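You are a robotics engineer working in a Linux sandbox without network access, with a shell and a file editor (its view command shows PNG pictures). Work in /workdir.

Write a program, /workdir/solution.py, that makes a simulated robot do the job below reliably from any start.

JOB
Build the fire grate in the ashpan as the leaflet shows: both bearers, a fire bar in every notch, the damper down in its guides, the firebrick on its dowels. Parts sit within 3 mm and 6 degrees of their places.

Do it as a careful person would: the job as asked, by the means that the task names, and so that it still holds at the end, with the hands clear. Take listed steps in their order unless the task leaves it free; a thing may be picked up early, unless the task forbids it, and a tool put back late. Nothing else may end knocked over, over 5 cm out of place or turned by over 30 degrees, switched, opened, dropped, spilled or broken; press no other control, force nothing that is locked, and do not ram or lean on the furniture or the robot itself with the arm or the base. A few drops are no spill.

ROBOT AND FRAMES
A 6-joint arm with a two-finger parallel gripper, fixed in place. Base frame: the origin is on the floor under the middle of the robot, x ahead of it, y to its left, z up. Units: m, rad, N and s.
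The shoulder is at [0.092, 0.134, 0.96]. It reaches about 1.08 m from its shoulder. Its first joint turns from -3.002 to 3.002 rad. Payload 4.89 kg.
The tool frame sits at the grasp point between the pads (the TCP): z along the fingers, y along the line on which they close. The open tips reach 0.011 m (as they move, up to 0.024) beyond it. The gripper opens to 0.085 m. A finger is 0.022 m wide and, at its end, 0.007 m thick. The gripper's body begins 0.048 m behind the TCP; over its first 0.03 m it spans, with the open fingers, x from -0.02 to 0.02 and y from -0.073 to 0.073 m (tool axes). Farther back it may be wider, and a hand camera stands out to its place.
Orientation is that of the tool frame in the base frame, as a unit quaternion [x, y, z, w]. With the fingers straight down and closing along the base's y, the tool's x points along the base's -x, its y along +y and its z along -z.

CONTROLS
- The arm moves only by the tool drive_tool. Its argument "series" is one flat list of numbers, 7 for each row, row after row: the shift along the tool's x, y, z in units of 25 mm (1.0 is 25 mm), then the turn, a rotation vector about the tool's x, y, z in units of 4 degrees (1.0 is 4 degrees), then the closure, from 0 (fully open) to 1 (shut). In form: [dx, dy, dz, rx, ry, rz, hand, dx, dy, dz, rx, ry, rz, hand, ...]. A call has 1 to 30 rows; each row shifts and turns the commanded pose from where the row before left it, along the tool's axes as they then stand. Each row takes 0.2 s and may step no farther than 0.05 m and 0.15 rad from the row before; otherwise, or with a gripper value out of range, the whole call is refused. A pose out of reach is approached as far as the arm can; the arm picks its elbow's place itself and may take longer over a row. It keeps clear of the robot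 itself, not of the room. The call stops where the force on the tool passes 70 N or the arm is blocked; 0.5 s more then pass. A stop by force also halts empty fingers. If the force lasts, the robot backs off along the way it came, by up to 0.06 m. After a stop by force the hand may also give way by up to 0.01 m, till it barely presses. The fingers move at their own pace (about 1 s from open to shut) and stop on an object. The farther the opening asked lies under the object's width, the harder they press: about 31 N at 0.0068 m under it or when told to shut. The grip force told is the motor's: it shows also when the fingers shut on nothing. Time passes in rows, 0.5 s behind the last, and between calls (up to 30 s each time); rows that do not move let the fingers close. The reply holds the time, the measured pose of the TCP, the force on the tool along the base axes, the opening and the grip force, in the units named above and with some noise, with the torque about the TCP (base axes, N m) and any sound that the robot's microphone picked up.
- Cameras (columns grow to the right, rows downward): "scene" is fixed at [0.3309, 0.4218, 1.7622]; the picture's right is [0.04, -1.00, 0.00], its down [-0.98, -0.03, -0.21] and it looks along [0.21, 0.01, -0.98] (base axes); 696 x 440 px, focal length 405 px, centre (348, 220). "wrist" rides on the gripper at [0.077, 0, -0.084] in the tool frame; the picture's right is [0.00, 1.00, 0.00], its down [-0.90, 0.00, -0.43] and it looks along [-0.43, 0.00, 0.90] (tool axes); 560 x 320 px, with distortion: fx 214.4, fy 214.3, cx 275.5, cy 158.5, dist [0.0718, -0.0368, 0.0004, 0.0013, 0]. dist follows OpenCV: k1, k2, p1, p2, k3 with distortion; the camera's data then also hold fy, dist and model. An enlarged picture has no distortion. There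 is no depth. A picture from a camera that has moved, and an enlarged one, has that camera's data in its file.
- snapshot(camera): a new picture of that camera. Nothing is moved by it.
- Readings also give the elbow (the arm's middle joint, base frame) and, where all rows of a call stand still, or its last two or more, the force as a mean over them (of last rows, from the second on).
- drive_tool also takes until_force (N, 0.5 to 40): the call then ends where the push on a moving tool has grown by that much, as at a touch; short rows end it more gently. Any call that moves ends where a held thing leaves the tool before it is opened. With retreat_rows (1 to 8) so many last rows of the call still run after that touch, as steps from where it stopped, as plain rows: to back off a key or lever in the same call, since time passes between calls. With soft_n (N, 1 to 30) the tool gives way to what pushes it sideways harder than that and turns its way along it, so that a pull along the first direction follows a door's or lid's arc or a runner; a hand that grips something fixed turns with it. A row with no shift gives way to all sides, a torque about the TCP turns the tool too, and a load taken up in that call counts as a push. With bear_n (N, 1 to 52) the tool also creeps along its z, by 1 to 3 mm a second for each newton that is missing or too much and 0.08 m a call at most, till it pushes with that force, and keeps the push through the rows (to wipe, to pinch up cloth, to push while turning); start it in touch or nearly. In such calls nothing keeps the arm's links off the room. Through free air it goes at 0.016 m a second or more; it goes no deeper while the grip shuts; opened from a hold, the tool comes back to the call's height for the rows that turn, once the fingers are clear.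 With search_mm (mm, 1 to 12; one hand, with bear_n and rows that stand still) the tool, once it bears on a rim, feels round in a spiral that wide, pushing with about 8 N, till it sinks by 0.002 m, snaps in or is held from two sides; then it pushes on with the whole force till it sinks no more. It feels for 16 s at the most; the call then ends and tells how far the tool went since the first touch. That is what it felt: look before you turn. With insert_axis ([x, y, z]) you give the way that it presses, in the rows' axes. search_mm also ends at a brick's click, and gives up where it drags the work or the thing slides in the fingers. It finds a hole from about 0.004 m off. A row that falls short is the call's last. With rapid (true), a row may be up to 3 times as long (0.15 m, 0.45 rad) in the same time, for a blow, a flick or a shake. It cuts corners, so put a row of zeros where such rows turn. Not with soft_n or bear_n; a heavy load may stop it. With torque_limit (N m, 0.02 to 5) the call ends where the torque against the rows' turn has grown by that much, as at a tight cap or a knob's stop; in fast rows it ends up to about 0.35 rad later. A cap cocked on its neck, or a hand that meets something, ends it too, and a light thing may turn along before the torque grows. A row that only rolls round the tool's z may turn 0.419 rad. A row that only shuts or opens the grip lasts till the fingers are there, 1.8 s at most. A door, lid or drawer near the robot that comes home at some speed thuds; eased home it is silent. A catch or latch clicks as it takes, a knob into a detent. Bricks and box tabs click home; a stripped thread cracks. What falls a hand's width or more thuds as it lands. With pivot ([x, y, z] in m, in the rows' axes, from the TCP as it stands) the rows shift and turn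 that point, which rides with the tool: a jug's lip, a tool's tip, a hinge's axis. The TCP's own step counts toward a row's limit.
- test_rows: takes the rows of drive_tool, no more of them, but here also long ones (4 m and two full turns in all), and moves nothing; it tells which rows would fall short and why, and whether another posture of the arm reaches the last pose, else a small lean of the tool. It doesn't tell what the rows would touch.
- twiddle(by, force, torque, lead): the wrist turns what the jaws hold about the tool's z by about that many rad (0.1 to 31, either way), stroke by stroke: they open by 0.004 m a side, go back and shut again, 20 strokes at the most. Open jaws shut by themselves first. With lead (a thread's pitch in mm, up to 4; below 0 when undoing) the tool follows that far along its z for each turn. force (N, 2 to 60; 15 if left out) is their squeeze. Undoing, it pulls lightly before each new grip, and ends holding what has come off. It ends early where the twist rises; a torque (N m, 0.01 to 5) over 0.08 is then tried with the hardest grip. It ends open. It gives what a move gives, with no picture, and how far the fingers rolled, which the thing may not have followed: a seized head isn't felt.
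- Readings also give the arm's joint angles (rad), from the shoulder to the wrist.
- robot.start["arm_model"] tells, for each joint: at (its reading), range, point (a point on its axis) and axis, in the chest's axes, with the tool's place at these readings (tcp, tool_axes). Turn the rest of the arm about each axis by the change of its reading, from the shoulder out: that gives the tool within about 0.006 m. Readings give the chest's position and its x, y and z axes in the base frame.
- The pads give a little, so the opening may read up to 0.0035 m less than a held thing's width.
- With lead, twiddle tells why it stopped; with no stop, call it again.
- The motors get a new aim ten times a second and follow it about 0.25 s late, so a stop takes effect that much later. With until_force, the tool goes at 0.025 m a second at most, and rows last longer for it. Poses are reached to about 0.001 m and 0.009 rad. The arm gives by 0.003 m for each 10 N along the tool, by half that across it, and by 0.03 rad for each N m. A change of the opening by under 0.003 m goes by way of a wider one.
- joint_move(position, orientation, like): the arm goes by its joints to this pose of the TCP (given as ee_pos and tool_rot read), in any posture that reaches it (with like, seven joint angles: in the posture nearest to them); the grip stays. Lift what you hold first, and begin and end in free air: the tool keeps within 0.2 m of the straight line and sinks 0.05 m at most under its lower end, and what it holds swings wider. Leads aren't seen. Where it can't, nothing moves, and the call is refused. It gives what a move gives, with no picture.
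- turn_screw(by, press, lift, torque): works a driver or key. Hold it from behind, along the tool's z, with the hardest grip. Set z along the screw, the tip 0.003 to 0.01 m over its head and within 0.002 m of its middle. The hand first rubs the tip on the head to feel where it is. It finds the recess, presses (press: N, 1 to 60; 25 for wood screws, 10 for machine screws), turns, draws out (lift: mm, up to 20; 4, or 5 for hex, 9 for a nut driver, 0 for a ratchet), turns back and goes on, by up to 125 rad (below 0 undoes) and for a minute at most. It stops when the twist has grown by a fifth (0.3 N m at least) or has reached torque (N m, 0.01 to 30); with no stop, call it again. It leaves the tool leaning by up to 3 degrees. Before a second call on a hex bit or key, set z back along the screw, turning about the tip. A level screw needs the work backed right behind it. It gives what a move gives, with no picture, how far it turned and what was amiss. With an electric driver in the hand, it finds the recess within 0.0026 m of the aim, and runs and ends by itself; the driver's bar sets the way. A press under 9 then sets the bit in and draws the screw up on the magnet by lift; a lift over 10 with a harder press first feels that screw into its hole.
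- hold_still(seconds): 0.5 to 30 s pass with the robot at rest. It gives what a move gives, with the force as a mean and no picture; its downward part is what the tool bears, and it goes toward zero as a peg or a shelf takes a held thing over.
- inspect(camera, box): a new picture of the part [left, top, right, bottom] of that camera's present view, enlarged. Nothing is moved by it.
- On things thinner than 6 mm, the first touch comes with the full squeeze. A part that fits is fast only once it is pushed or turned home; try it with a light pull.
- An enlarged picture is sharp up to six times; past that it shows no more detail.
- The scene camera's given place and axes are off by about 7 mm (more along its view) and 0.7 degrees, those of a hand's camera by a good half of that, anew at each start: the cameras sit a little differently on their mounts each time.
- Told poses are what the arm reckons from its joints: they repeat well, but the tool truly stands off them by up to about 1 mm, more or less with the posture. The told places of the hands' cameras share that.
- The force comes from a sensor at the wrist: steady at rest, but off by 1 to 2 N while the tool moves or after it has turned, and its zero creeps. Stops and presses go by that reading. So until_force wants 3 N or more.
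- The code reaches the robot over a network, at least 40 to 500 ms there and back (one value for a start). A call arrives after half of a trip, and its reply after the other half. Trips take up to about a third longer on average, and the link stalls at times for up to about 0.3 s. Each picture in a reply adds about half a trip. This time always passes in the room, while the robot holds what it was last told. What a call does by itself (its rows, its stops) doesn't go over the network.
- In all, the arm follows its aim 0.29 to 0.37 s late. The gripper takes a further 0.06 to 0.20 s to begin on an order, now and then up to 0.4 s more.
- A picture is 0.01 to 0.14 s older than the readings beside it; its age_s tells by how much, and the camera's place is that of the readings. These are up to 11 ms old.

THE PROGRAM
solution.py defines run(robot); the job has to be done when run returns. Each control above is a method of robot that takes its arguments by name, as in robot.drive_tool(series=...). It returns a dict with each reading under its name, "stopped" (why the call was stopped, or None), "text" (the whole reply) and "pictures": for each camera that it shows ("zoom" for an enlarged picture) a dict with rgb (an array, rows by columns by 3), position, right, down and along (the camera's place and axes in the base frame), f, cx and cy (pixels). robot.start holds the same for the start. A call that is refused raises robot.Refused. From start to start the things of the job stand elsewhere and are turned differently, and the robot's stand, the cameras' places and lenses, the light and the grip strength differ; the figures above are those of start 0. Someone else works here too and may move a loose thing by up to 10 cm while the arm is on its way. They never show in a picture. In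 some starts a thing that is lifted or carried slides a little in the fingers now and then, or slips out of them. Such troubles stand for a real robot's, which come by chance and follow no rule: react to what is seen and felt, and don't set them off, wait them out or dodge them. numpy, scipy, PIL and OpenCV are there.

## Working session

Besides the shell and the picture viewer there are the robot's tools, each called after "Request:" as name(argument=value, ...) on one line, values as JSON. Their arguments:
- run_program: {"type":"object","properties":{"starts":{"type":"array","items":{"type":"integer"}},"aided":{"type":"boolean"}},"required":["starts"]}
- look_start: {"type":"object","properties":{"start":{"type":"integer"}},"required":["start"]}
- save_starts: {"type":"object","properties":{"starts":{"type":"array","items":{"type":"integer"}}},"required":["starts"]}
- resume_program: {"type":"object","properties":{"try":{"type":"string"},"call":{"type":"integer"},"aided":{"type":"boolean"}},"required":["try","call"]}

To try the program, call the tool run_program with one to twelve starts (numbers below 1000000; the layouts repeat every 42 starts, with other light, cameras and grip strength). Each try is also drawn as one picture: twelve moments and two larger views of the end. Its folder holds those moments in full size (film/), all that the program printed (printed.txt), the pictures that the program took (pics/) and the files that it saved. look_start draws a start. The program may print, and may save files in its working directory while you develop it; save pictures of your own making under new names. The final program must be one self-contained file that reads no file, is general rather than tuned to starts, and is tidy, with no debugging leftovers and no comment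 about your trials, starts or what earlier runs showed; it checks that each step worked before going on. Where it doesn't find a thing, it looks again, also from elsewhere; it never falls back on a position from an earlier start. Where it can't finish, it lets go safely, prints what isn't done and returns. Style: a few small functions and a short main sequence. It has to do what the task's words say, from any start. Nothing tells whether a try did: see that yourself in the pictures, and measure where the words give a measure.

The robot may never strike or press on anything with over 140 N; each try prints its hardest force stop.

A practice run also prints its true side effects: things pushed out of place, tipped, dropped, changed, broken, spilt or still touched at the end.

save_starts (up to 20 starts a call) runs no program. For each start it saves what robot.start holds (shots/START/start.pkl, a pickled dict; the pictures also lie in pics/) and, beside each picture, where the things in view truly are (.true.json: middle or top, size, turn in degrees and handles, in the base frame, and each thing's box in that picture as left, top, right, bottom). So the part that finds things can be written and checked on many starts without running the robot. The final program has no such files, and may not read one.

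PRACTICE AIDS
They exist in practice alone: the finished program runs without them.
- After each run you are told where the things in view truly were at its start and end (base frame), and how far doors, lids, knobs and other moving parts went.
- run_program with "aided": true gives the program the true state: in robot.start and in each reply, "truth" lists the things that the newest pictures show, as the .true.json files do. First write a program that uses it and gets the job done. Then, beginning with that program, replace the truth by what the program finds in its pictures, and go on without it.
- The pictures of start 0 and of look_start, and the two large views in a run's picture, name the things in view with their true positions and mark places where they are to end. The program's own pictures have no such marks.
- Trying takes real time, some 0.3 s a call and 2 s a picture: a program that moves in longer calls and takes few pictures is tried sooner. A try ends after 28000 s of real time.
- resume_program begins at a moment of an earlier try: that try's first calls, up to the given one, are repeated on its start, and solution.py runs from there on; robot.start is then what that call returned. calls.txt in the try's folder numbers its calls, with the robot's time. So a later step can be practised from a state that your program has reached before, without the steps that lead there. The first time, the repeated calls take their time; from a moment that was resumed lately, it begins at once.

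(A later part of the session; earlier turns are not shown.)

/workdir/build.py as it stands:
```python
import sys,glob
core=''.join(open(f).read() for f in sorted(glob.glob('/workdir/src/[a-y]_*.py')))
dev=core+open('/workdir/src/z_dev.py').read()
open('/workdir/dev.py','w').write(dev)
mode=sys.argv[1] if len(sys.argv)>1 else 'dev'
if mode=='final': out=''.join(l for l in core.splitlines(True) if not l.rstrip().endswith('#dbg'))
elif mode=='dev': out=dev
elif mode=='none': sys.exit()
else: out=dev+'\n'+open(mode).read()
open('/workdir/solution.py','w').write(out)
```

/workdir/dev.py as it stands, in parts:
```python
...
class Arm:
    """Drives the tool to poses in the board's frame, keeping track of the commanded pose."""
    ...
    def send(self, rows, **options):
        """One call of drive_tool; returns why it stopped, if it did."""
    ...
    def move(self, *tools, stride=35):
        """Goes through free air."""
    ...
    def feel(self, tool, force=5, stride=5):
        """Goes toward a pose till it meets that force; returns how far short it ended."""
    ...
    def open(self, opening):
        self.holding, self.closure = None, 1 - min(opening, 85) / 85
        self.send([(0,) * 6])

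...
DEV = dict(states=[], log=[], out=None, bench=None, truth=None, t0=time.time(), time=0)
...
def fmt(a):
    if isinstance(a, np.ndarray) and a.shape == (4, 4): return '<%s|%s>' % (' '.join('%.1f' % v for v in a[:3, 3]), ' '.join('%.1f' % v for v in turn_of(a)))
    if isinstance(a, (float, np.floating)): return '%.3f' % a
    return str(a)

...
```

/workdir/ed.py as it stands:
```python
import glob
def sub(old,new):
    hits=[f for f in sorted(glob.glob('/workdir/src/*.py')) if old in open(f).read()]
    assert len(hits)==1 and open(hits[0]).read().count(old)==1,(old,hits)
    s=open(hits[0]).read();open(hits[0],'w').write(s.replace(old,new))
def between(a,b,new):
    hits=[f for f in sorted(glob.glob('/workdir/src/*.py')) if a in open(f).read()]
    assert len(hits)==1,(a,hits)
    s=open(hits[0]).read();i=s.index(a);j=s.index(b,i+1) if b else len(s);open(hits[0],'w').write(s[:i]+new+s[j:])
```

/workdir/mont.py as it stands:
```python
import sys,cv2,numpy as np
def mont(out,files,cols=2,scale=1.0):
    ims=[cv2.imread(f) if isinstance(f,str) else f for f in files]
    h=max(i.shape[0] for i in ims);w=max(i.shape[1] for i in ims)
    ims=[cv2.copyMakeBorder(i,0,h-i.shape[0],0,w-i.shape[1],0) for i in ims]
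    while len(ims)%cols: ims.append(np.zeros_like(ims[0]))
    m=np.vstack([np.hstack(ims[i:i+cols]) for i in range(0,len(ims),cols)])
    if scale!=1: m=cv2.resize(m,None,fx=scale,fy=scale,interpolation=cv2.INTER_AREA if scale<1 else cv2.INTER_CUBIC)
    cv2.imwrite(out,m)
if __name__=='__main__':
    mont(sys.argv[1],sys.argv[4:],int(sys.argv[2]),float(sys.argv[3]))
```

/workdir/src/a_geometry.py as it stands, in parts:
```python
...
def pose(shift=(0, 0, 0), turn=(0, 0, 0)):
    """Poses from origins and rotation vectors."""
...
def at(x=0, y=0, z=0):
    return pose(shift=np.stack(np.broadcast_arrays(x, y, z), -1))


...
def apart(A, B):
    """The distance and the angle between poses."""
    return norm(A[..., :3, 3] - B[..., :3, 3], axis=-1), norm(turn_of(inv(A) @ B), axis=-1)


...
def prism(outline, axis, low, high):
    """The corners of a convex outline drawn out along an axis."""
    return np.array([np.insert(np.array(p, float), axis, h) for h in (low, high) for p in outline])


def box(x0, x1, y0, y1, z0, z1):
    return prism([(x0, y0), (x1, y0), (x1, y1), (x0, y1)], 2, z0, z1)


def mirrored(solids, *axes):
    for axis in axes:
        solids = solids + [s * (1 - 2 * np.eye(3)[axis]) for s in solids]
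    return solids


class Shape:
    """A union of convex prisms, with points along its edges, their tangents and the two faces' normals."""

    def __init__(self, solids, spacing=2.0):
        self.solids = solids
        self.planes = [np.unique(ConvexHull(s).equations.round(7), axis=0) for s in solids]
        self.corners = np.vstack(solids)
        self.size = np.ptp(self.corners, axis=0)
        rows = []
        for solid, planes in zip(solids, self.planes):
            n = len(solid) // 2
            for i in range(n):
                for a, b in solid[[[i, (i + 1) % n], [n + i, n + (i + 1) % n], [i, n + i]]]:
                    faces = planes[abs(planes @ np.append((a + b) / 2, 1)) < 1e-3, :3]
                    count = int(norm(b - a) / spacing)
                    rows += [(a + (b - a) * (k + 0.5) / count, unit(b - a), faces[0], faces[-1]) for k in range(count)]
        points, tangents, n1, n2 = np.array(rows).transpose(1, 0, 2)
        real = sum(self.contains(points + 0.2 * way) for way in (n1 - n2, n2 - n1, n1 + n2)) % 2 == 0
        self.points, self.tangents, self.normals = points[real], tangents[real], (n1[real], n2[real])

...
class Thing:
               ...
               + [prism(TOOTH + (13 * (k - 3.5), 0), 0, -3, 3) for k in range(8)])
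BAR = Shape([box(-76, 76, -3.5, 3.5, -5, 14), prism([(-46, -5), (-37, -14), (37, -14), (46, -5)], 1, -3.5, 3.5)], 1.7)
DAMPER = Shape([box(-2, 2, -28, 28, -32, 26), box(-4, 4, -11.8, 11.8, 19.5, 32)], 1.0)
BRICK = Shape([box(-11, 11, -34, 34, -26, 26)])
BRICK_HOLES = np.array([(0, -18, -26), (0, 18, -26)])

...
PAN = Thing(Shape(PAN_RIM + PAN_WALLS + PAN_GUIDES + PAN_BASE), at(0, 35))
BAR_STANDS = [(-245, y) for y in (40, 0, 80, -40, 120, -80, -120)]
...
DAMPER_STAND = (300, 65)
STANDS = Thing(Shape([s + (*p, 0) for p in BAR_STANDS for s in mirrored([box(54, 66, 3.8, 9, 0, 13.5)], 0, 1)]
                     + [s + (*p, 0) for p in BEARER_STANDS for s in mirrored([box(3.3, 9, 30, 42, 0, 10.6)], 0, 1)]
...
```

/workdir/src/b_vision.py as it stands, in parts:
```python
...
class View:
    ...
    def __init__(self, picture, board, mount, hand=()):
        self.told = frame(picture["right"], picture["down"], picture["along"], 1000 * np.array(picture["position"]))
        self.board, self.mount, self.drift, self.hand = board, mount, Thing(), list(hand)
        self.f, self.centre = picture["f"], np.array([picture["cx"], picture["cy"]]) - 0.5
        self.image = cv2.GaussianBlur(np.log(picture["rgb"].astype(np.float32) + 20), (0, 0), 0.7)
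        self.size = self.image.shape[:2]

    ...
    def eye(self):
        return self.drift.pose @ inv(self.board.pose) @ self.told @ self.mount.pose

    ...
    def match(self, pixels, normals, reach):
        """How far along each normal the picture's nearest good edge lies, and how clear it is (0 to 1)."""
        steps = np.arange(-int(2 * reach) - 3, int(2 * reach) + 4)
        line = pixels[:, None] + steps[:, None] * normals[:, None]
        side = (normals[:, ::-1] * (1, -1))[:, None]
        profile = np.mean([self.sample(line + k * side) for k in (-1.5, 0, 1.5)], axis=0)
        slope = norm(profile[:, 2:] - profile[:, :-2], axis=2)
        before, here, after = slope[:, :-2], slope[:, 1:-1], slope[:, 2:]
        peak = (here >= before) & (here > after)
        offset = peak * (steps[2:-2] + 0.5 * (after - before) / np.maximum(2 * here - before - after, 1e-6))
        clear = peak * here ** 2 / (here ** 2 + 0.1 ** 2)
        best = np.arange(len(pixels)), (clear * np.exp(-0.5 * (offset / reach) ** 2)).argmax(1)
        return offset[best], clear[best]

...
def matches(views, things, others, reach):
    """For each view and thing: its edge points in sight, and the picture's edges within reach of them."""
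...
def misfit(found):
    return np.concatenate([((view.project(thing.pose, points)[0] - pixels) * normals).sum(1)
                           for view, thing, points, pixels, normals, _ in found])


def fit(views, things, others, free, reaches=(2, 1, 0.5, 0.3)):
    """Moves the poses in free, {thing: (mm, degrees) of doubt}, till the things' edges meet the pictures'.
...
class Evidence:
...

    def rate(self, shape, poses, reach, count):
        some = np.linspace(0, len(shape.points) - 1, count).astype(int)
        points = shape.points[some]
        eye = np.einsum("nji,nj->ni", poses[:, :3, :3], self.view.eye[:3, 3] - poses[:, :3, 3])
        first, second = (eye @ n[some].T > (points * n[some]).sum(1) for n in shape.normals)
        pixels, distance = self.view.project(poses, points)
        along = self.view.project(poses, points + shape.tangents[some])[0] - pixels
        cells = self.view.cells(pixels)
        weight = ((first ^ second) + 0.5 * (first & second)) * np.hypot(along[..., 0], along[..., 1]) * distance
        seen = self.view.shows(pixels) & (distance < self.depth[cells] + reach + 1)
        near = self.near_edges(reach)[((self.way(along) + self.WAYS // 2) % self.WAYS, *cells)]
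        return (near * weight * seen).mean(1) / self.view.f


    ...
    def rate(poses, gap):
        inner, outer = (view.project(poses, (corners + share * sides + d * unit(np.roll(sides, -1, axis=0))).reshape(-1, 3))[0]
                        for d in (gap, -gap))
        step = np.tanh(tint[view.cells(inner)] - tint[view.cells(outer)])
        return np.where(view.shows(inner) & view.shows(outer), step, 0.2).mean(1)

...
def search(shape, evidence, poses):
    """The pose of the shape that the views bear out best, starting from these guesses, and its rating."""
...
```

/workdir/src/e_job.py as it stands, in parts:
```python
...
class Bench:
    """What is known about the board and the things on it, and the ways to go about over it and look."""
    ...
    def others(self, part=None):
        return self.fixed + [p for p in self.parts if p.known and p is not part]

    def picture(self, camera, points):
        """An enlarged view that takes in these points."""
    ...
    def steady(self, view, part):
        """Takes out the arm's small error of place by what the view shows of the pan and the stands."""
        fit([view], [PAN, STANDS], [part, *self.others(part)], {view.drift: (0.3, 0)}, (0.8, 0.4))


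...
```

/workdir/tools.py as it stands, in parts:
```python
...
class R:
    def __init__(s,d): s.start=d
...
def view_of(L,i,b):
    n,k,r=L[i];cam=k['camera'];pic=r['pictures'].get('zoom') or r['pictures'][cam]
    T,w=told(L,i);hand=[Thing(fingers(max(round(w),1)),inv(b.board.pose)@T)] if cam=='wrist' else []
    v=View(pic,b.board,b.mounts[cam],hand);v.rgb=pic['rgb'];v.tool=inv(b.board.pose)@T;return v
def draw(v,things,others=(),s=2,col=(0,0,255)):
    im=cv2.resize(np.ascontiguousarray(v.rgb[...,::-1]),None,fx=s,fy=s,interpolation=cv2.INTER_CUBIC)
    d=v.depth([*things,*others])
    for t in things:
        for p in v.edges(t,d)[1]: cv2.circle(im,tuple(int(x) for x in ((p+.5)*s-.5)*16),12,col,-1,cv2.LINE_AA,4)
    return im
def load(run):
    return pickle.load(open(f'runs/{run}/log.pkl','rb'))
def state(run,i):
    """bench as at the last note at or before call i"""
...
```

```bash
cd /workdir && cat > slides.py <<'E'
import sys,re,glob,numpy as np
for f in sorted(glob.glob(f'runs/{sys.argv[1]}_*/dbg.txt')):
    print(f)
    for l in open(f):
        if 'PLAN' in l: name=l.split('PLAN')[1][:12]
        if ' slide ' in l and 'TRUE' in l:
            d=np.array(re.search(r'TRUE-est \[(.*?)\]',l)[1].split(),float);t=float(re.search(r'tilt (\d+)',l)[1])
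            if np.linalg.norm(d)>2.6 or t>2: print(name,re.sub('<.*>','',l.strip()))
E
python3 slides.py 013
```

```text
runs/013_start0/dbg.txt
 fire bar 6. [472/275 #120] slide 0.147 0.136 [0 2 0]  TRUE-est [-0.  -0.2 -2.6] yaw 0.0 tilt 0/0
 fire bar 6. [479/279 #122] slide 0.179 0.159 [ 0  4 -2]  TRUE-est [ 0.5 -0.1 -3.1] yaw 0.0 tilt 0/0
 firebrick 2 [790/492 #234] slide 0.175 0.082 [0 5 0]  TRUE-est [ 0.3 -0.5 -4.6] yaw 0.0 tilt 0/0
 firebrick 2 [801/497 #236] slide 0.154 0.087 [0 5 0]  TRUE-est [ 0.1 -0.1 -4.6] yaw 0.0 tilt 0/0
 firebrick 2 [814/503 #241] slide 0.161 0.078 [0 5 0]  TRUE-est [-0.2 -0.8 -4. ] yaw 0.0 tilt 0/0
 firebrick 2 [828/511 #246] slide 0.158 0.079 [0 5 0]  TRUE-est [-0.2 -1.1 -3.9] yaw 0.0 tilt 0/0
 firebrick 2 [840/518 #251] slide 0.163 0.080 [0 5 0]  TRUE-est [ 0.1 -0.8 -4.3] yaw 0.0 tilt 0/0
 firebrick 2 [852/525 #256] slide 0.166 0.082 [0 5 0]  TRUE-est [-0.1 -0.9 -4.2] yaw 0.0 tilt 0/0
 firebrick 2 [865/532 #261] slide 0.145 0.086 [0 4 0]  TRUE-est [-0.2 -0.2 -4.3] yaw 0.0 tilt 0/0
 firebrick 2 [876/540 #266] slide 0.161 0.084 [0 5 0]  TRUE-est [-0.2 -0.9 -4.3] yaw 0.0 tilt 0/0
 firebrick 2 [893/546 #271] slide 0.155 0.067 [0 6 0]  TRUE-est [-0.2 -0.4 -4.2] yaw 0.0 tilt 0/0
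runs/013_start1/dbg.txt
 damper plat [847/542 #234] slide 0.188 0.179 [-11  -4  20]  TRUE-est [-1.4 -0.   0.7] yaw 0.0 tilt 3/0
 damper plat [855/546 #236] slide 0.193 0.182 [-6  7  0]  TRUE-est [-1.8  0.1  1.1] yaw 0.0 tilt 3/0
runs/013_start16/dbg.txt
runs/013_start17/dbg.txt
 firebrick 2 [818/499 #234] slide 0.243 0.150 [ 0 -1  0]  TRUE-est [-1.4  0.3  2.3] yaw 180.0 tilt 1/0
runs/013_start19/dbg.txt
runs/013_start20/dbg.txt
 firebrick 1 [884/573 #234] slide 0.199 0.110 [ 0 -1  0]  TRUE-est [-0.4  0.3  0.3] yaw -24.0 tilt 90/90
 firebrick 1 [896/579 #236] slide 0.166 0.088 [ 0 10 12]  TRUE-est [-0.2 -0.5  0.8] yaw -24.0 tilt 90/90
runs/013_start22/dbg.txt
runs/013_start24/dbg.txt
 firebrick 2 [904/611 #253] slide 0.251 0.043 [0 6 0]  TRUE-est [-0.9  0.2 -3.7] yaw 0.0 tilt 0/0
 firebrick 2 [914/616 #255] slide 0.265 0.071 [0 6 0]  TRUE-est [-0.9 -0.1 -3.5] yaw 0.0 tilt 0/0
 firebrick 2 [932/624 #260] slide 0.263 0.069 [0 6 0]  TRUE-est [-0.7  0.6 -3.9] yaw 0.0 tilt 0/0
 firebrick 2 [949/632 #265] slide 0.224 0.051 [-1  6  0]  TRUE-est [-0.2  0.6 -3.4] yaw -1.0 tilt 0/0
 firebrick 2 [966/640 #270] slide 0.235 0.056 [0 6 0]  TRUE-est [-0.4 -0.1 -3.9] yaw -1.0 tilt 0/0
 firebrick 2 [981/647 #275] slide 0.267 0.077 [0 6 0]  TRUE-est [-0.1 -0.1 -3.9] yaw 0.0 tilt 0/0
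 firebrick 2 [997/655 #280] slide 0.242 0.068 [0 6 0]  TRUE-est [-1.1  0.1 -3.2] yaw 0.0 tilt 0/0
 firebrick 2 [1013/664 #285] slide 0.231 0.065 [1 5 0]  TRUE-est [-1.1  0.2 -3.2] yaw 0.0 tilt 0/0
 firebrick 2 [1027/672 #290] slide 0.247 0.065 [0 6 0]  TRUE-est [-0.   0.2 -3.4] yaw 0.0 tilt 0/0
```

```bash
cd /workdir && cat > t.py <<'E'
from tools import *
ims=[]
for run,i,n,k in (('013_start0',33,35,10),('013_start0',300,300,10),('013_start0',236,236,10),('013_start19',255,255,10),('013_start1',236,236,9),('013_start0',225,225,9)):
    L,b,a=state(run,n);v=view_of(L,i,b);p=b.parts[k];ims.append(draw(v,[p],b.others(p)));print(v.size,v.f,L[i][1])
mont('pics/a.png',ims,2,0.85)
E
python3 t.py
```

```text
(318, 560) 508.9 {'camera': 'wrist', 'box': [165, 86, 400, 221]}
(318, 560) 508.4 {'camera': 'wrist', 'box': [157, 87, 391, 222]}
(318, 560) 276.1 {'camera': 'wrist', 'box': [72, 69, 511, 320]}
(318, 560) 295.3 {'camera': 'wrist', 'box': [76, 84, 489, 320]}
(318, 560) 399.4 {'camera': 'wrist', 'box': [129, 97, 433, 270]}
(318, 560) 585.5 {'camera': 'wrist', 'box': [175, 96, 380, 213]}
```

View /workdir/pics/a.png

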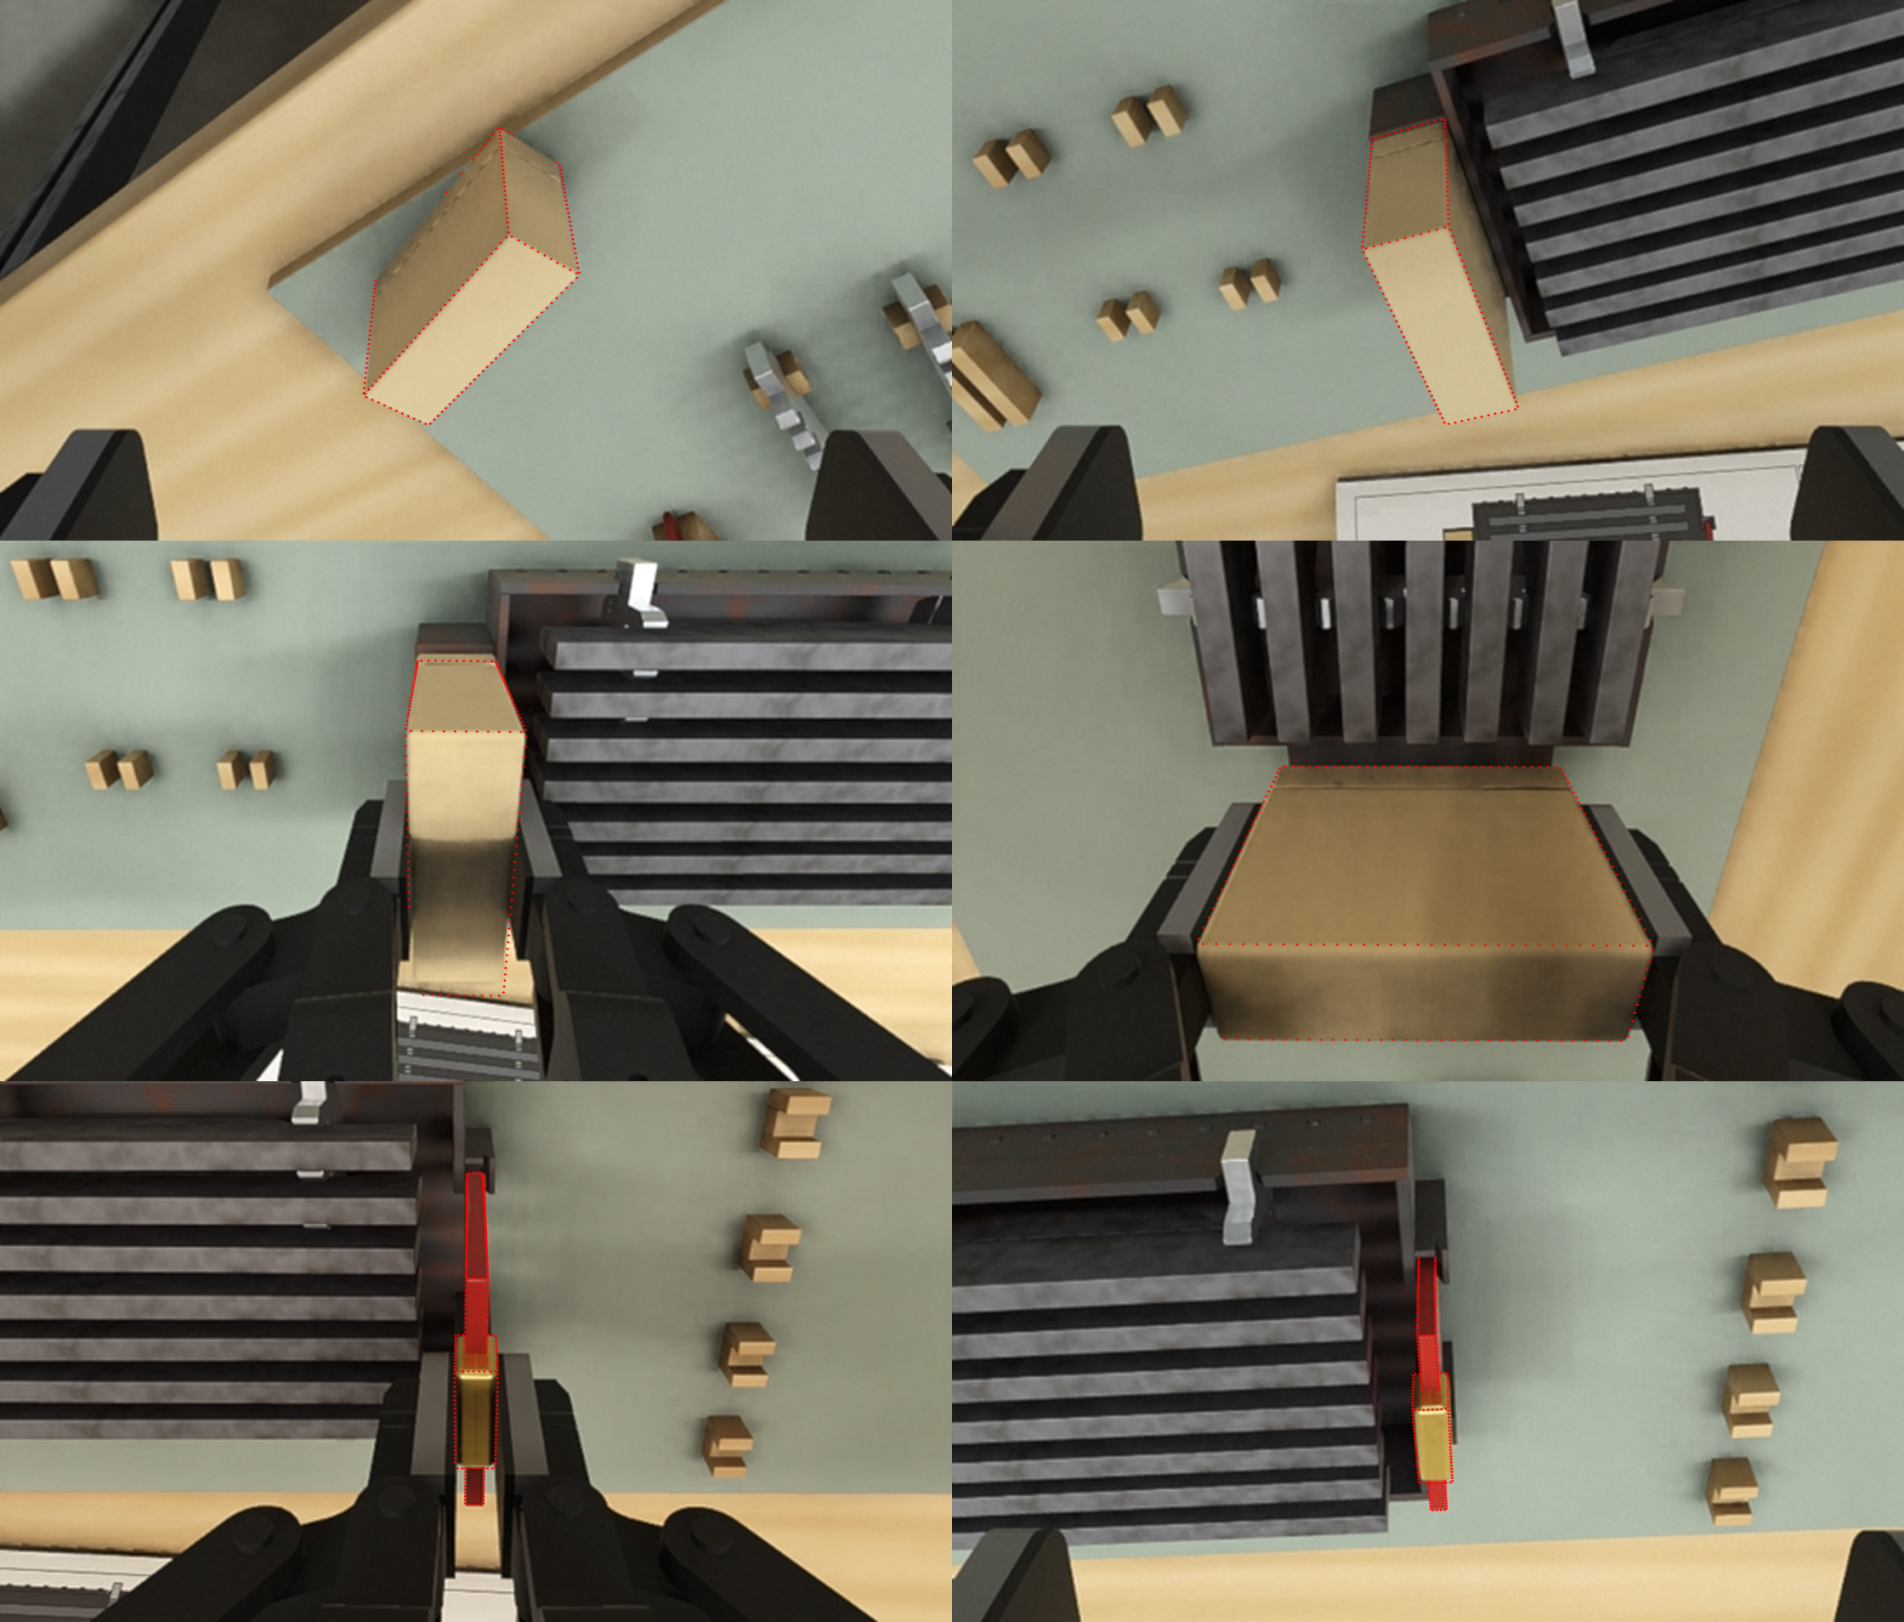

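```bash
cd /workdir && cat > e1.py <<'E'
from ed import *
sub('''        self.image = cv2.GaussianBlur(np.log(picture["rgb"].astype(np.float32) + 20), (0, 0), 0.7)''',
    '''        self.image = np.log(cv2.GaussianBlur(picture["rgb"].astype(np.float32) + 20, (0, 0), 0.7))''')
sub('''        slope = norm(profile[:, 2:] - profile[:, :-2], axis=2)
''','''        light = np.exp(2 * profile)
        slope = norm(light[:, 2:] - light[:, :-2], axis=2)
''')
sub('''        clear = peak * here ** 2 / (here ** 2 + 0.1 ** 2)''','''        clear = peak * here ** 2 / (here ** 2 + (0.2 * light[:, 2:-2].mean(2)) ** 2)''')
E
python3 e1.py; python3 build.py none; cat > t_dims.py <<'E'
from tools import *
import glob,sys
inst={}
for d in sorted(glob.glob('runs/013_*')):
    run=d[5:];S=pickle.load(open(d+'/states.pkl','rb'));L=load(run);name='firebrick';done=set()
    for n,a,st in S:
        if a[0]=='PLAN': name=a[1]
        if a[0] in('examine','prepick') :
            if name=='fire bar' and (a[0]=='examine'): continue
            b=Bench(R(L[0][2]));b.board.pose,b.mounts['wrist'].pose,b.mounts['scene'].pose,parts,leaf=st
            for p,(T,k) in zip(b.parts,parts): p.pose,p.known=T,k
            p=min(b.parts,key=lambda p:apart(p.pose,a[2])[0])
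            idx=[n];
            while a[0]=='examine' and L[idx[-1]-2][0]=='inspect' and len(idx)<3: idx.append(idx[-1]-2)
            vs=[view_of(L,i,b) for i in idx]
            fit(vs,[p],b.others(p),{p:(3,3)},(1,.5))
            found=list(matches(vs,[p],b.others(p),.5));e=misfit(found);c=np.concatenate([m[-1] for m in found]);T=p.pose;J=[]
            for k in range(6):
                x=np.zeros(6);x[k]=1e-3;p.pose=T@pose(x[:3],x[3:]);J.append((misfit(found)-e)/1e-3)
            p.pose=T
            for k in range(3):
                J.append((misfit([(v,t,q*(1+2e-3*np.eye(3)[k]/p.shape.size),*r) for v,t,q,*r in found])-e)/1e-3)
            inst.setdefault((p.name,a[0]),[]).append((np.array(J),e,c))
for key,I in inst.items():
    g=np.zeros(3);X=np.zeros((len(I),6))
    for it in range(8):
        H=np.eye(6*len(I)+3)*4;H[-3:,-3:]=np.eye(3)*.1;rhs=H@np.r_[X.ravel(),g];E=[]
        for i,(J,e,c) in enumerate(I):
            r=e+np.r_[X[i],g]@J;w=.2*c**2/(1+(r/.6)**2);ix=np.r_[6*i:6*i+6,-3:0];H[np.ix_(ix,ix)]+=(J*w)@J.T;rhs[ix]+=(J*w)@r;E+=list(abs(r[c>.7]))
        s=-np.linalg.solve(H,rhs);X+=s[:-3].reshape(-1,6);g+=s[-3:]
        if it==0: e0=np.median(E)
    print(key,len(I),'half size change',g,'pose',X.mean(0),e0,np.median(E))
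E
python3 t_dims.py
```

```text
('firebrick', 'examine') 17 half size change [-0.25 -0.26 -0.03] pose [ 0.02  0.03  0.17  0.03  0.04 -0.05] 0.5208503599340027 0.26551588509897994
('grate bearer', 'prepick') 16 half size change [-0.03 -0.01  0.11] pose [ 0.   -0.03 -0.01  0.01 -0.    0.  ] 0.2436339704634742 0.22775719626041735
('grate bearer', 'examine') 16 half size change [-0.09  0.03  0.13] pose [ 0.01  0.01 -0.08 -0.02 -0.02 -0.01] 0.2236503507618508 0.18938861044458988
('fire bar', 'prepick') 51 half size change [ 0.   -0.18  0.1 ] pose [-0.    0.03  0.   -0.01  0.01 -0.02] 0.34210185672552684 0.19342194536282742
('damper plate', 'prepick') 6 half size change [-0.01  0.06 -0.12] pose [-0.    0.04  0.03 -0.03  0.   -0.  ] 0.22230822557603402 0.22136660206569975
('damper plate', 'examine') 6 half size change [-0.09 -0.02 -0.15] pose [ 0.04  0.02  0.09 -0.   -0.07 -0.02] 0.3418587143554722 0.2938249008098195
('firebrick', 'prepick') 9 half size change [-0.03 -0.    0.06] pose [ 0.02 -0.    0.02 -0.01  0.   -0.01] 0.20619647193151092 0.19058634897666327
```

```bash
cd /workdir && sed -n 255,260p runs/013_start19/calls.txt | cut -c1-200; cat > x_search.py <<'E'
def test_run(robot):
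    b=Thing();arm=Arm(robot,b);arm.closure=1.0
    T0=arm.tool
    for dx,dy,n in ((0,0,6),(1.2,0,6),(-1.5,0,6),(0,1.5,10),(0,-1.8,10),(-2,-2,6),(2,2,6)):
        arm.move(at(z=12)@arm.tool);arm.move(at(dx,dy,6)@T0)
        h=arm.feel(at(dx,dy,-7)@T0,5,3)-7
        t=DEV['time'];a=arm.tool
        if h>-3:
            s=arm.send([(0,)*6]*2,bear_n=n,search_mm=3);arm.aim=arm.told
            print(dx,dy,'h %.1f'%h,fmt(inv(T0)@a),fmt(inv(T0)@arm.tool),round(DEV['time']-t),s,DEV['log'][-1][2]['wrist_force'])
        else: print(dx,dy,'in',fmt(inv(T0)@a),DEV['log'][-1][2]['wrist_force'])
E
python3 build.py x_search.py
```

```text
255 564.8 s inspect
256 568.2 s drive_tool
257 570.0 s drive_tool
258 571.1 s drive_tool
259 572.1 s drive_tool
260 572.2 s inspect
```

Request:
resume_program(try="013_start19", call=257, aided=true)

```text
start 19: the program ran to its end; ended at 636 s after 27 calls; force stops 0; side effects: fg brick is still touched; picture: runs/014_start19/film.png
truly, at the start (base frame, m): grate bearer middle [0.753, 0.244, 0.765], turned -45.0 degrees; grate bearer middle [0.788, 0.209, 0.765], turned -45.0 degrees; fire bar middle [0.354, 0.445, 0.763], turned -45.0 degrees; fire bar middle [0.382, 0.474, 0.763], turned -45.0 degrees; fire bar middle [0.41, 0.502, 0.763], turned -45.0 degrees; fire bar middle [0.438, 0.53, 0.763], turned -45.0 degrees; fire bar middle [0.467, 0.559, 0.763], turned -45.0 degrees; fire bar middle [0.495, 0.587, 0.763], turned -45.0 degrees; fire bar middle [0.523, 0.615, 0.763], turned -45.0 degrees; damper plate middle [0.87, 0.191, 0.781], turned -45.0 degrees; firebrick middle [0.734, 0.083, 0.775], turned 9.0 degrees
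truly, at the end (base frame, m): grate bearer middle [0.601, 0.417, 0.78], turned -45.0 degrees; grate bearer middle [0.672, 0.346, 0.78], turned -45.0 degrees; fire bar middle [0.609, 0.354, 0.791], turned -45.0 degrees; fire bar middle [0.664, 0.409, 0.791], turned -45.0 degrees; fire bar middle [0.655, 0.4, 0.791], turned -45.0 degrees; fire bar middle [0.645, 0.391, 0.791], turned -45.0 degrees; fire bar middle [0.637, 0.382, 0.791], turned -45.0 degrees; fire bar middle [0.627, 0.373, 0.791], turned -45.0 degrees; fire bar middle [0.618, 0.363, 0.791], turned -45.0 degrees; damper plate middle [0.573, 0.446, 0.785], turned -45.0 degrees; firebrick middle [0.708, 0.311, 0.805], turned -45.0 degrees; ashpan middle [0.642, 0.376, 0.767], turned -45.0 degrees; fire grate board middle [0.612, 0.357, 0.752], turned -45.0 degrees; leaflet middle [0.776, 0.654, 0.873], turned -33.0 degrees
0 0 h 0.2 <0.1 -0.2 -0.2|-0.1 0.0 -0.0> <-1.1 0.2 6.9|-0.1 -0.8 -0.5> 5 stopped in row 2: it sank and bears again, or is held from two sides; the commanded pose is now the measured one [0.5, -1.1, 1.1]
1.2 0 h -2.4 <-1.5 0.1 2.4|-0.1 0.0 -0.2> <-1.1 0.1 7.1|-0.0 -1.3 -1.1> 14 stopped in row 2: it sank and bears again, or is held from two sides; the commanded pose is now the measured one [-0.9, 0.1, 0.4]
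-1.5 0 h 0.1 <0.8 -0.9 -0.1|-0.2 0.1 -0.2> <-1.4 -0.1 7.0|-0.1 -0.6 -0.2> 5 stopped in row 2: it sank and bears again, or is held from two sides; the commanded pose is now the measured one [0.2, -0.3, 1.0]
0 1.5 h -0.1 <0.8 1.1 0.1|-0.1 0.0 -0.2> <-0.9 -0.3 7.2|-0.1 -0.7 -0.2> 5 stopped in row 2: it sank and bears again, or is held from two sides; the commanded pose is now the measured one [-0.2, -0.3, 2.1]
0 -1.8 in <-2.0 -0.8 7.1|-0.1 0.0 -0.0> [-0.1, 0.2, 0.8]
-2 -2 h -0.1 <-0.5 -2.8 0.1|-0.1 0.0 -0.0> <-1.4 -0.5 7.2|-0.0 -0.1 -0.0> 5 stopped in row 2: it sank and bears again, or is held from two sides; the commanded pose is now the measured one [0.0, 0.1, 1.1]
2 2 h -0.2 <-0.2 2.6 0.2|-0.0 -0.1 -0.1> <-1.3 -0.2 7.2|-0.1 -0.3 -0.2> 5 stopped in row 2: it sank and bears again, or is held from two sides; the commanded pose is now the measured one [0.2, -0.7, 0.6]
real 186
```

```bash
cd /workdir && cat > e1.py <<'E'
from ed import *
sub("def __init__(self, solids, spacing=2.0):","def __init__(self, solids, spacing=2.0, bevel=0.0):")
sub('''        self.points, self.tangents, self.normals = points[real], tangents[real], (n1[real], n2[real])''',
'''        self.points = (points - bevel * (n1 + n2))[real]
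        self.tangents, self.normals = tangents[real], (n1[real], n2[real])''')
sub('''BAR = Shape([box(-76, 76, -3.5, 3.5, -5, 14), prism([(-46, -5), (-37, -14), (37, -14), (46, -5)], 1, -3.5, 3.5)], 1.7)
DAMPER = Shape([box(-2, 2, -28, 28, -32, 26), box(-4, 4, -11.8, 11.8, 19.5, 32)], 1.0)
BRICK = Shape([box(-11, 11, -34, 34, -26, 26)])''','''BAR = Shape([box(-76, 76, -3.5, 3.5, -5, 14), prism([(-46, -5), (-37, -14), (37, -14), (46, -5)], 1, -3.5, 3.5)],
            spacing=1.7, bevel=0.15)
DAMPER = Shape([box(-2, 2, -28, 28, -32, 26), box(-4, 4, -11.8, 11.8, 19.5, 32)], spacing=1, bevel=0.06)
BRICK = Shape([box(-11, 11, -34, 34, -26, 26)], bevel=0.2)''')
sub('''STANDS = Thing(Shape([s + (*p, 0) for p in BAR_STANDS for s in mirrored([box(54, 66, 3.8, 9, 0, 13.5)], 0, 1)]''',
'''BAR_FORK = mirrored([box(54, 66, 3.8, 9, 8.5, 13.5)], 1) + [box(54, 66, -9, 9, 0, 8.5)]
STANDS = Thing(Shape([s + (*p, 0) for p in BAR_STANDS for s in mirrored(BAR_FORK, 0)]''')
sub('''    def rate(self, shape, poses, reach, count):
        some = np.linspace(0, len(shape.points) - 1, count).astype(int)
''','''    def rate(self, shape, poses, reach, count, among=None):
        among = np.arange(len(shape.points)) if among is None else among
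        some = among[np.linspace(0, len(among) - 1, count).astype(int)]
''')
E
python3 e1.py; python3 build.py none; cat > t.py <<'E'
from tools import *
import glob
L,b,a=state('013_start0',225);v=view_of(L,225,b);v2=view_of(L,223,b);v3=view_of(L,10,b);mont('pics/a.png',[draw(v,[STANDS],[PAN],3),draw(v2,[STANDS],[PAN],3)],1,.8)
for d in sorted(glob.glob('runs/013_*')):
    run=d[5:];S=pickle.load(open(d+'/states.pkl','rb'));L=load(run);name='firebrick'
    for n,a,st in S:
        if a[0]=='PLAN': name=a[1]
        if a[0] in('examine',) and name in('firebrick','fire bar'):
            b=Bench(R(L[0][2]));b.board.pose,b.mounts['wrist'].pose,b.mounts['scene'].pose,parts,leaf=st
            for p,(T,k) in zip(b.parts,parts): p.pose,p.known=T,k
            p=min(b.parts,key=lambda p:apart(p.pose,a[2])[0])
            idx=[n];
            while L[idx[-1]-2][0]=='inspect' and len(idx)<3: idx.append(idx[-1]-2)
            vs=[view_of(L,i,b) for i in idx]
            for v in vs: b.steady(v,p)
            if name=='fire bar':
                if len(idx)==3: continue
                p.pose=p.seats[0];s=fit(vs,[p],b.others(p),{p:(2,.2)});print(run,n,name,'%.2f'%s,fmt(inv(p.seats[0])@p.pose))
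            else: s=fit(vs,[p],b.others(p),{p:(3,3)});print(run,n,name,'%.2f'%s,fmt(p.pose),'tilt %.2f'%np.degrees(np.arccos(abs(p.pose[2,:3]).max())))
E
python3 t.py | sort -k3,4 -s
```

```text
013_start0 92 fire bar 0.94 <-0.8 -0.4 0.0|0.2 -0.0 -0.0>
013_start0 111 fire bar 0.98 <-0.4 -0.4 0.0|-0.0 -0.0 -0.1>
013_start0 130 fire bar 0.96 <-0.3 -0.6 0.0|0.2 -0.1 0.0>
013_start0 149 fire bar 0.99 <-0.0 -0.6 -0.0|-0.0 -0.1 0.2>
013_start0 168 fire bar 0.96 <0.0 -0.2 0.0|-0.0 -0.1 0.1>
013_start0 187 fire bar 0.99 <-0.6 -0.2 0.2|0.0 -0.0 0.1>
013_start0 206 fire bar 0.98 <0.3 -0.6 0.1|0.2 -0.1 0.0>
013_start1 92 fire bar 0.93 <0.2 0.9 -0.1|0.1 0.0 -0.1>
013_start1 111 fire bar 1.00 <0.0 0.3 -0.1|0.0 -0.1 0.1>
013_start1 130 fire bar 0.97 <0.3 0.4 -0.1|0.2 0.1 -0.3>
013_start1 149 fire bar 0.99 <0.2 0.5 -0.3|-0.0 -0.1 0.1>
013_start1 168 fire bar 0.98 <-0.6 0.8 -0.1|-0.1 -0.0 -0.1>
013_start1 187 fire bar 0.99 <0.3 0.3 0.2|0.0 -0.1 0.2>
013_start1 225 fire bar 0.98 <0.3 0.5 -0.0|-0.1 -0.1 0.0>
013_start16 92 fire bar 0.90 <0.2 -0.0 0.4|0.4 0.0 0.1>
013_start16 111 fire bar 0.98 <-0.1 0.0 0.1|0.1 -0.0 0.4>
013_start16 130 fire bar 0.92 <0.0 -0.4 0.3|0.4 -0.0 0.4>
013_start16 149 fire bar 0.99 <-0.3 -0.3 0.0|0.1 -0.0 0.4>
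013_start17 92 fire bar 0.90 <-0.3 -0.0 0.1|0.2 -0.0 -0.1>
013_start17 111 fire bar 0.99 <-0.5 0.1 0.0|0.0 0.1 -0.4>
013_start17 130 fire bar 0.94 <-0.1 0.1 0.0|0.2 0.0 -0.3>
013_start17 149 fire bar 0.99 <0.1 0.0 -0.1|0.0 -0.0 -0.2>
013_start17 168 fire bar 0.95 <0.1 -0.0 0.1|0.1 0.0 -0.2>
013_start17 187 fire bar 1.00 <0.7 -0.2 0.2|0.0 0.1 -0.4>
013_start17 206 fire bar 0.98 <0.4 0.2 0.1|-0.1 0.0 -0.3>
013_start19 92 fire bar 0.91 <-0.1 0.3 0.2|0.2 -0.0 -0.2>
013_start19 130 fire bar 0.99 <-0.4 -0.3 0.2|0.0 0.0 -0.3>
013_start19 149 fire bar 0.90 <-0.4 -0.1 0.2|0.2 -0.1 0.1>
013_start19 168 fire bar 0.99 <0.2 -0.3 -0.0|0.0 -0.0 -0.1>
013_start19 187 fire bar 0.92 <-0.3 -0.3 0.2|0.2 -0.0 -0.2>
013_start19 206 fire bar 0.99 <-0.2 -0.5 0.3|0.1 0.0 -0.2>
013_start19 225 fire bar 0.95 <-0.2 -0.5 0.4|0.1 0.0 -0.3>
013_start20 92 fire bar 0.94 <0.3 0.8 0.2|0.1 -0.0 0.1>
013_start20 111 fire bar 0.99 <-0.0 0.0 0.2|0.0 -0.0 0.1>
013_start20 130 fire bar 0.96 <0.1 0.5 0.2|0.2 -0.1 0.4>
013_start20 149 fire bar 0.97 <-0.6 0.3 -0.1|-0.0 -0.0 0.1>
013_start20 168 fire bar 0.97 <0.0 0.8 0.2|-0.1 -0.1 0.1>
013_start20 187 fire bar 0.98 <0.6 0.8 0.1|0.0 -0.0 0.1>
013_start20 206 fire bar 0.98 <0.3 0.6 0.3|-0.1 -0.1 0.1>
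013_start22 92 fire bar 0.90 <-0.2 -0.1 0.3|0.4 0.1 0.0>
013_start22 111 fire bar 0.98 <0.1 0.1 0.1|0.1 -0.0 0.2>
013_start24 92 fire bar 0.95 <0.0 0.6 0.0|0.2 -0.0 -0.1>
013_start24 111 fire bar 1.00 <-0.1 -0.8 -0.0|-0.0 -0.0 0.1>
013_start24 130 fire bar 0.94 <-0.1 -0.5 0.0|0.2 0.0 -0.1>
013_start24 168 fire bar 0.99 <0.2 0.1 -0.0|-0.0 0.0 -0.1>
013_start24 187 fire bar 0.95 <-0.3 -0.1 -0.0|0.1 0.0 -0.2>
013_start24 206 fire bar 0.99 <-0.6 0.0 0.3|0.0 0.0 -0.1>
013_start24 225 fire bar 0.97 <0.0 -0.4 0.2|0.2 -0.0 -0.1>
013_start1 35 firebrick 0.84 <383.8 28.0 16.0|-0.3 0.3 168.0> tilt 0.30
013_start22 35 firebrick 0.84 <248.2 -163.6 23.1|4.0 -16.3 150.4> tilt 12.32
013_start16 35 firebrick 0.87 <250.6 -146.8 24.9|0.4 0.7 -159.8> tilt 0.55
013_start19 35 firebrick 0.88 <280.2 -106.9 25.3|0.9 0.6 -126.1> tilt 0.87
013_start17 35 firebrick 0.92 <251.6 -139.3 25.0|0.7 0.6 -170.0> tilt 0.61
013_start0 281 firebrick 0.93 <99.9 32.6 62.0|0.0 -0.0 -0.1> tilt 0.04
013_start0 300 firebrick 0.93 <100.2 34.8 54.9|-0.1 -0.1 -0.0> tilt 0.13
013_start24 35 firebrick 0.93 <27.1 185.9 16.0|-0.1 0.2 -87.8> tilt 0.22
013_start20 35 firebrick 0.94 <207.8 188.2 1.8|-68.5 70.6 68.0> tilt 0.66
013_start20 263 firebrick 0.94 <239.9 -85.8 25.6|-0.1 -0.5 44.6> tilt 0.53
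013_start0 35 firebrick 0.96 <282.2 -132.9 25.1|0.3 0.1 -70.9> tilt 0.25
013_start1 263 firebrick 0.96 <100.4 34.8 54.5|0.1 0.0 180.0> tilt 0.07
013_start17 244 firebrick 0.97 <100.1 34.9 55.0|0.2 0.3 -180.0> tilt 0.23
013_start19 288 firebrick 0.97 <100.1 34.7 55.2|-0.1 0.3 -179.8> tilt 0.18
013_start20 282 firebrick 0.97 <100.8 35.2 55.4|0.0 -0.2 0.1> tilt 0.24
013_start24 300 firebrick 0.98 <100.3 35.0 54.9|0.3 0.2 179.7> tilt 0.20
013_start20 244 firebrick 0.99 <139.3 -85.3 10.5|-35.2 85.3 35.1> tilt 0.41
```

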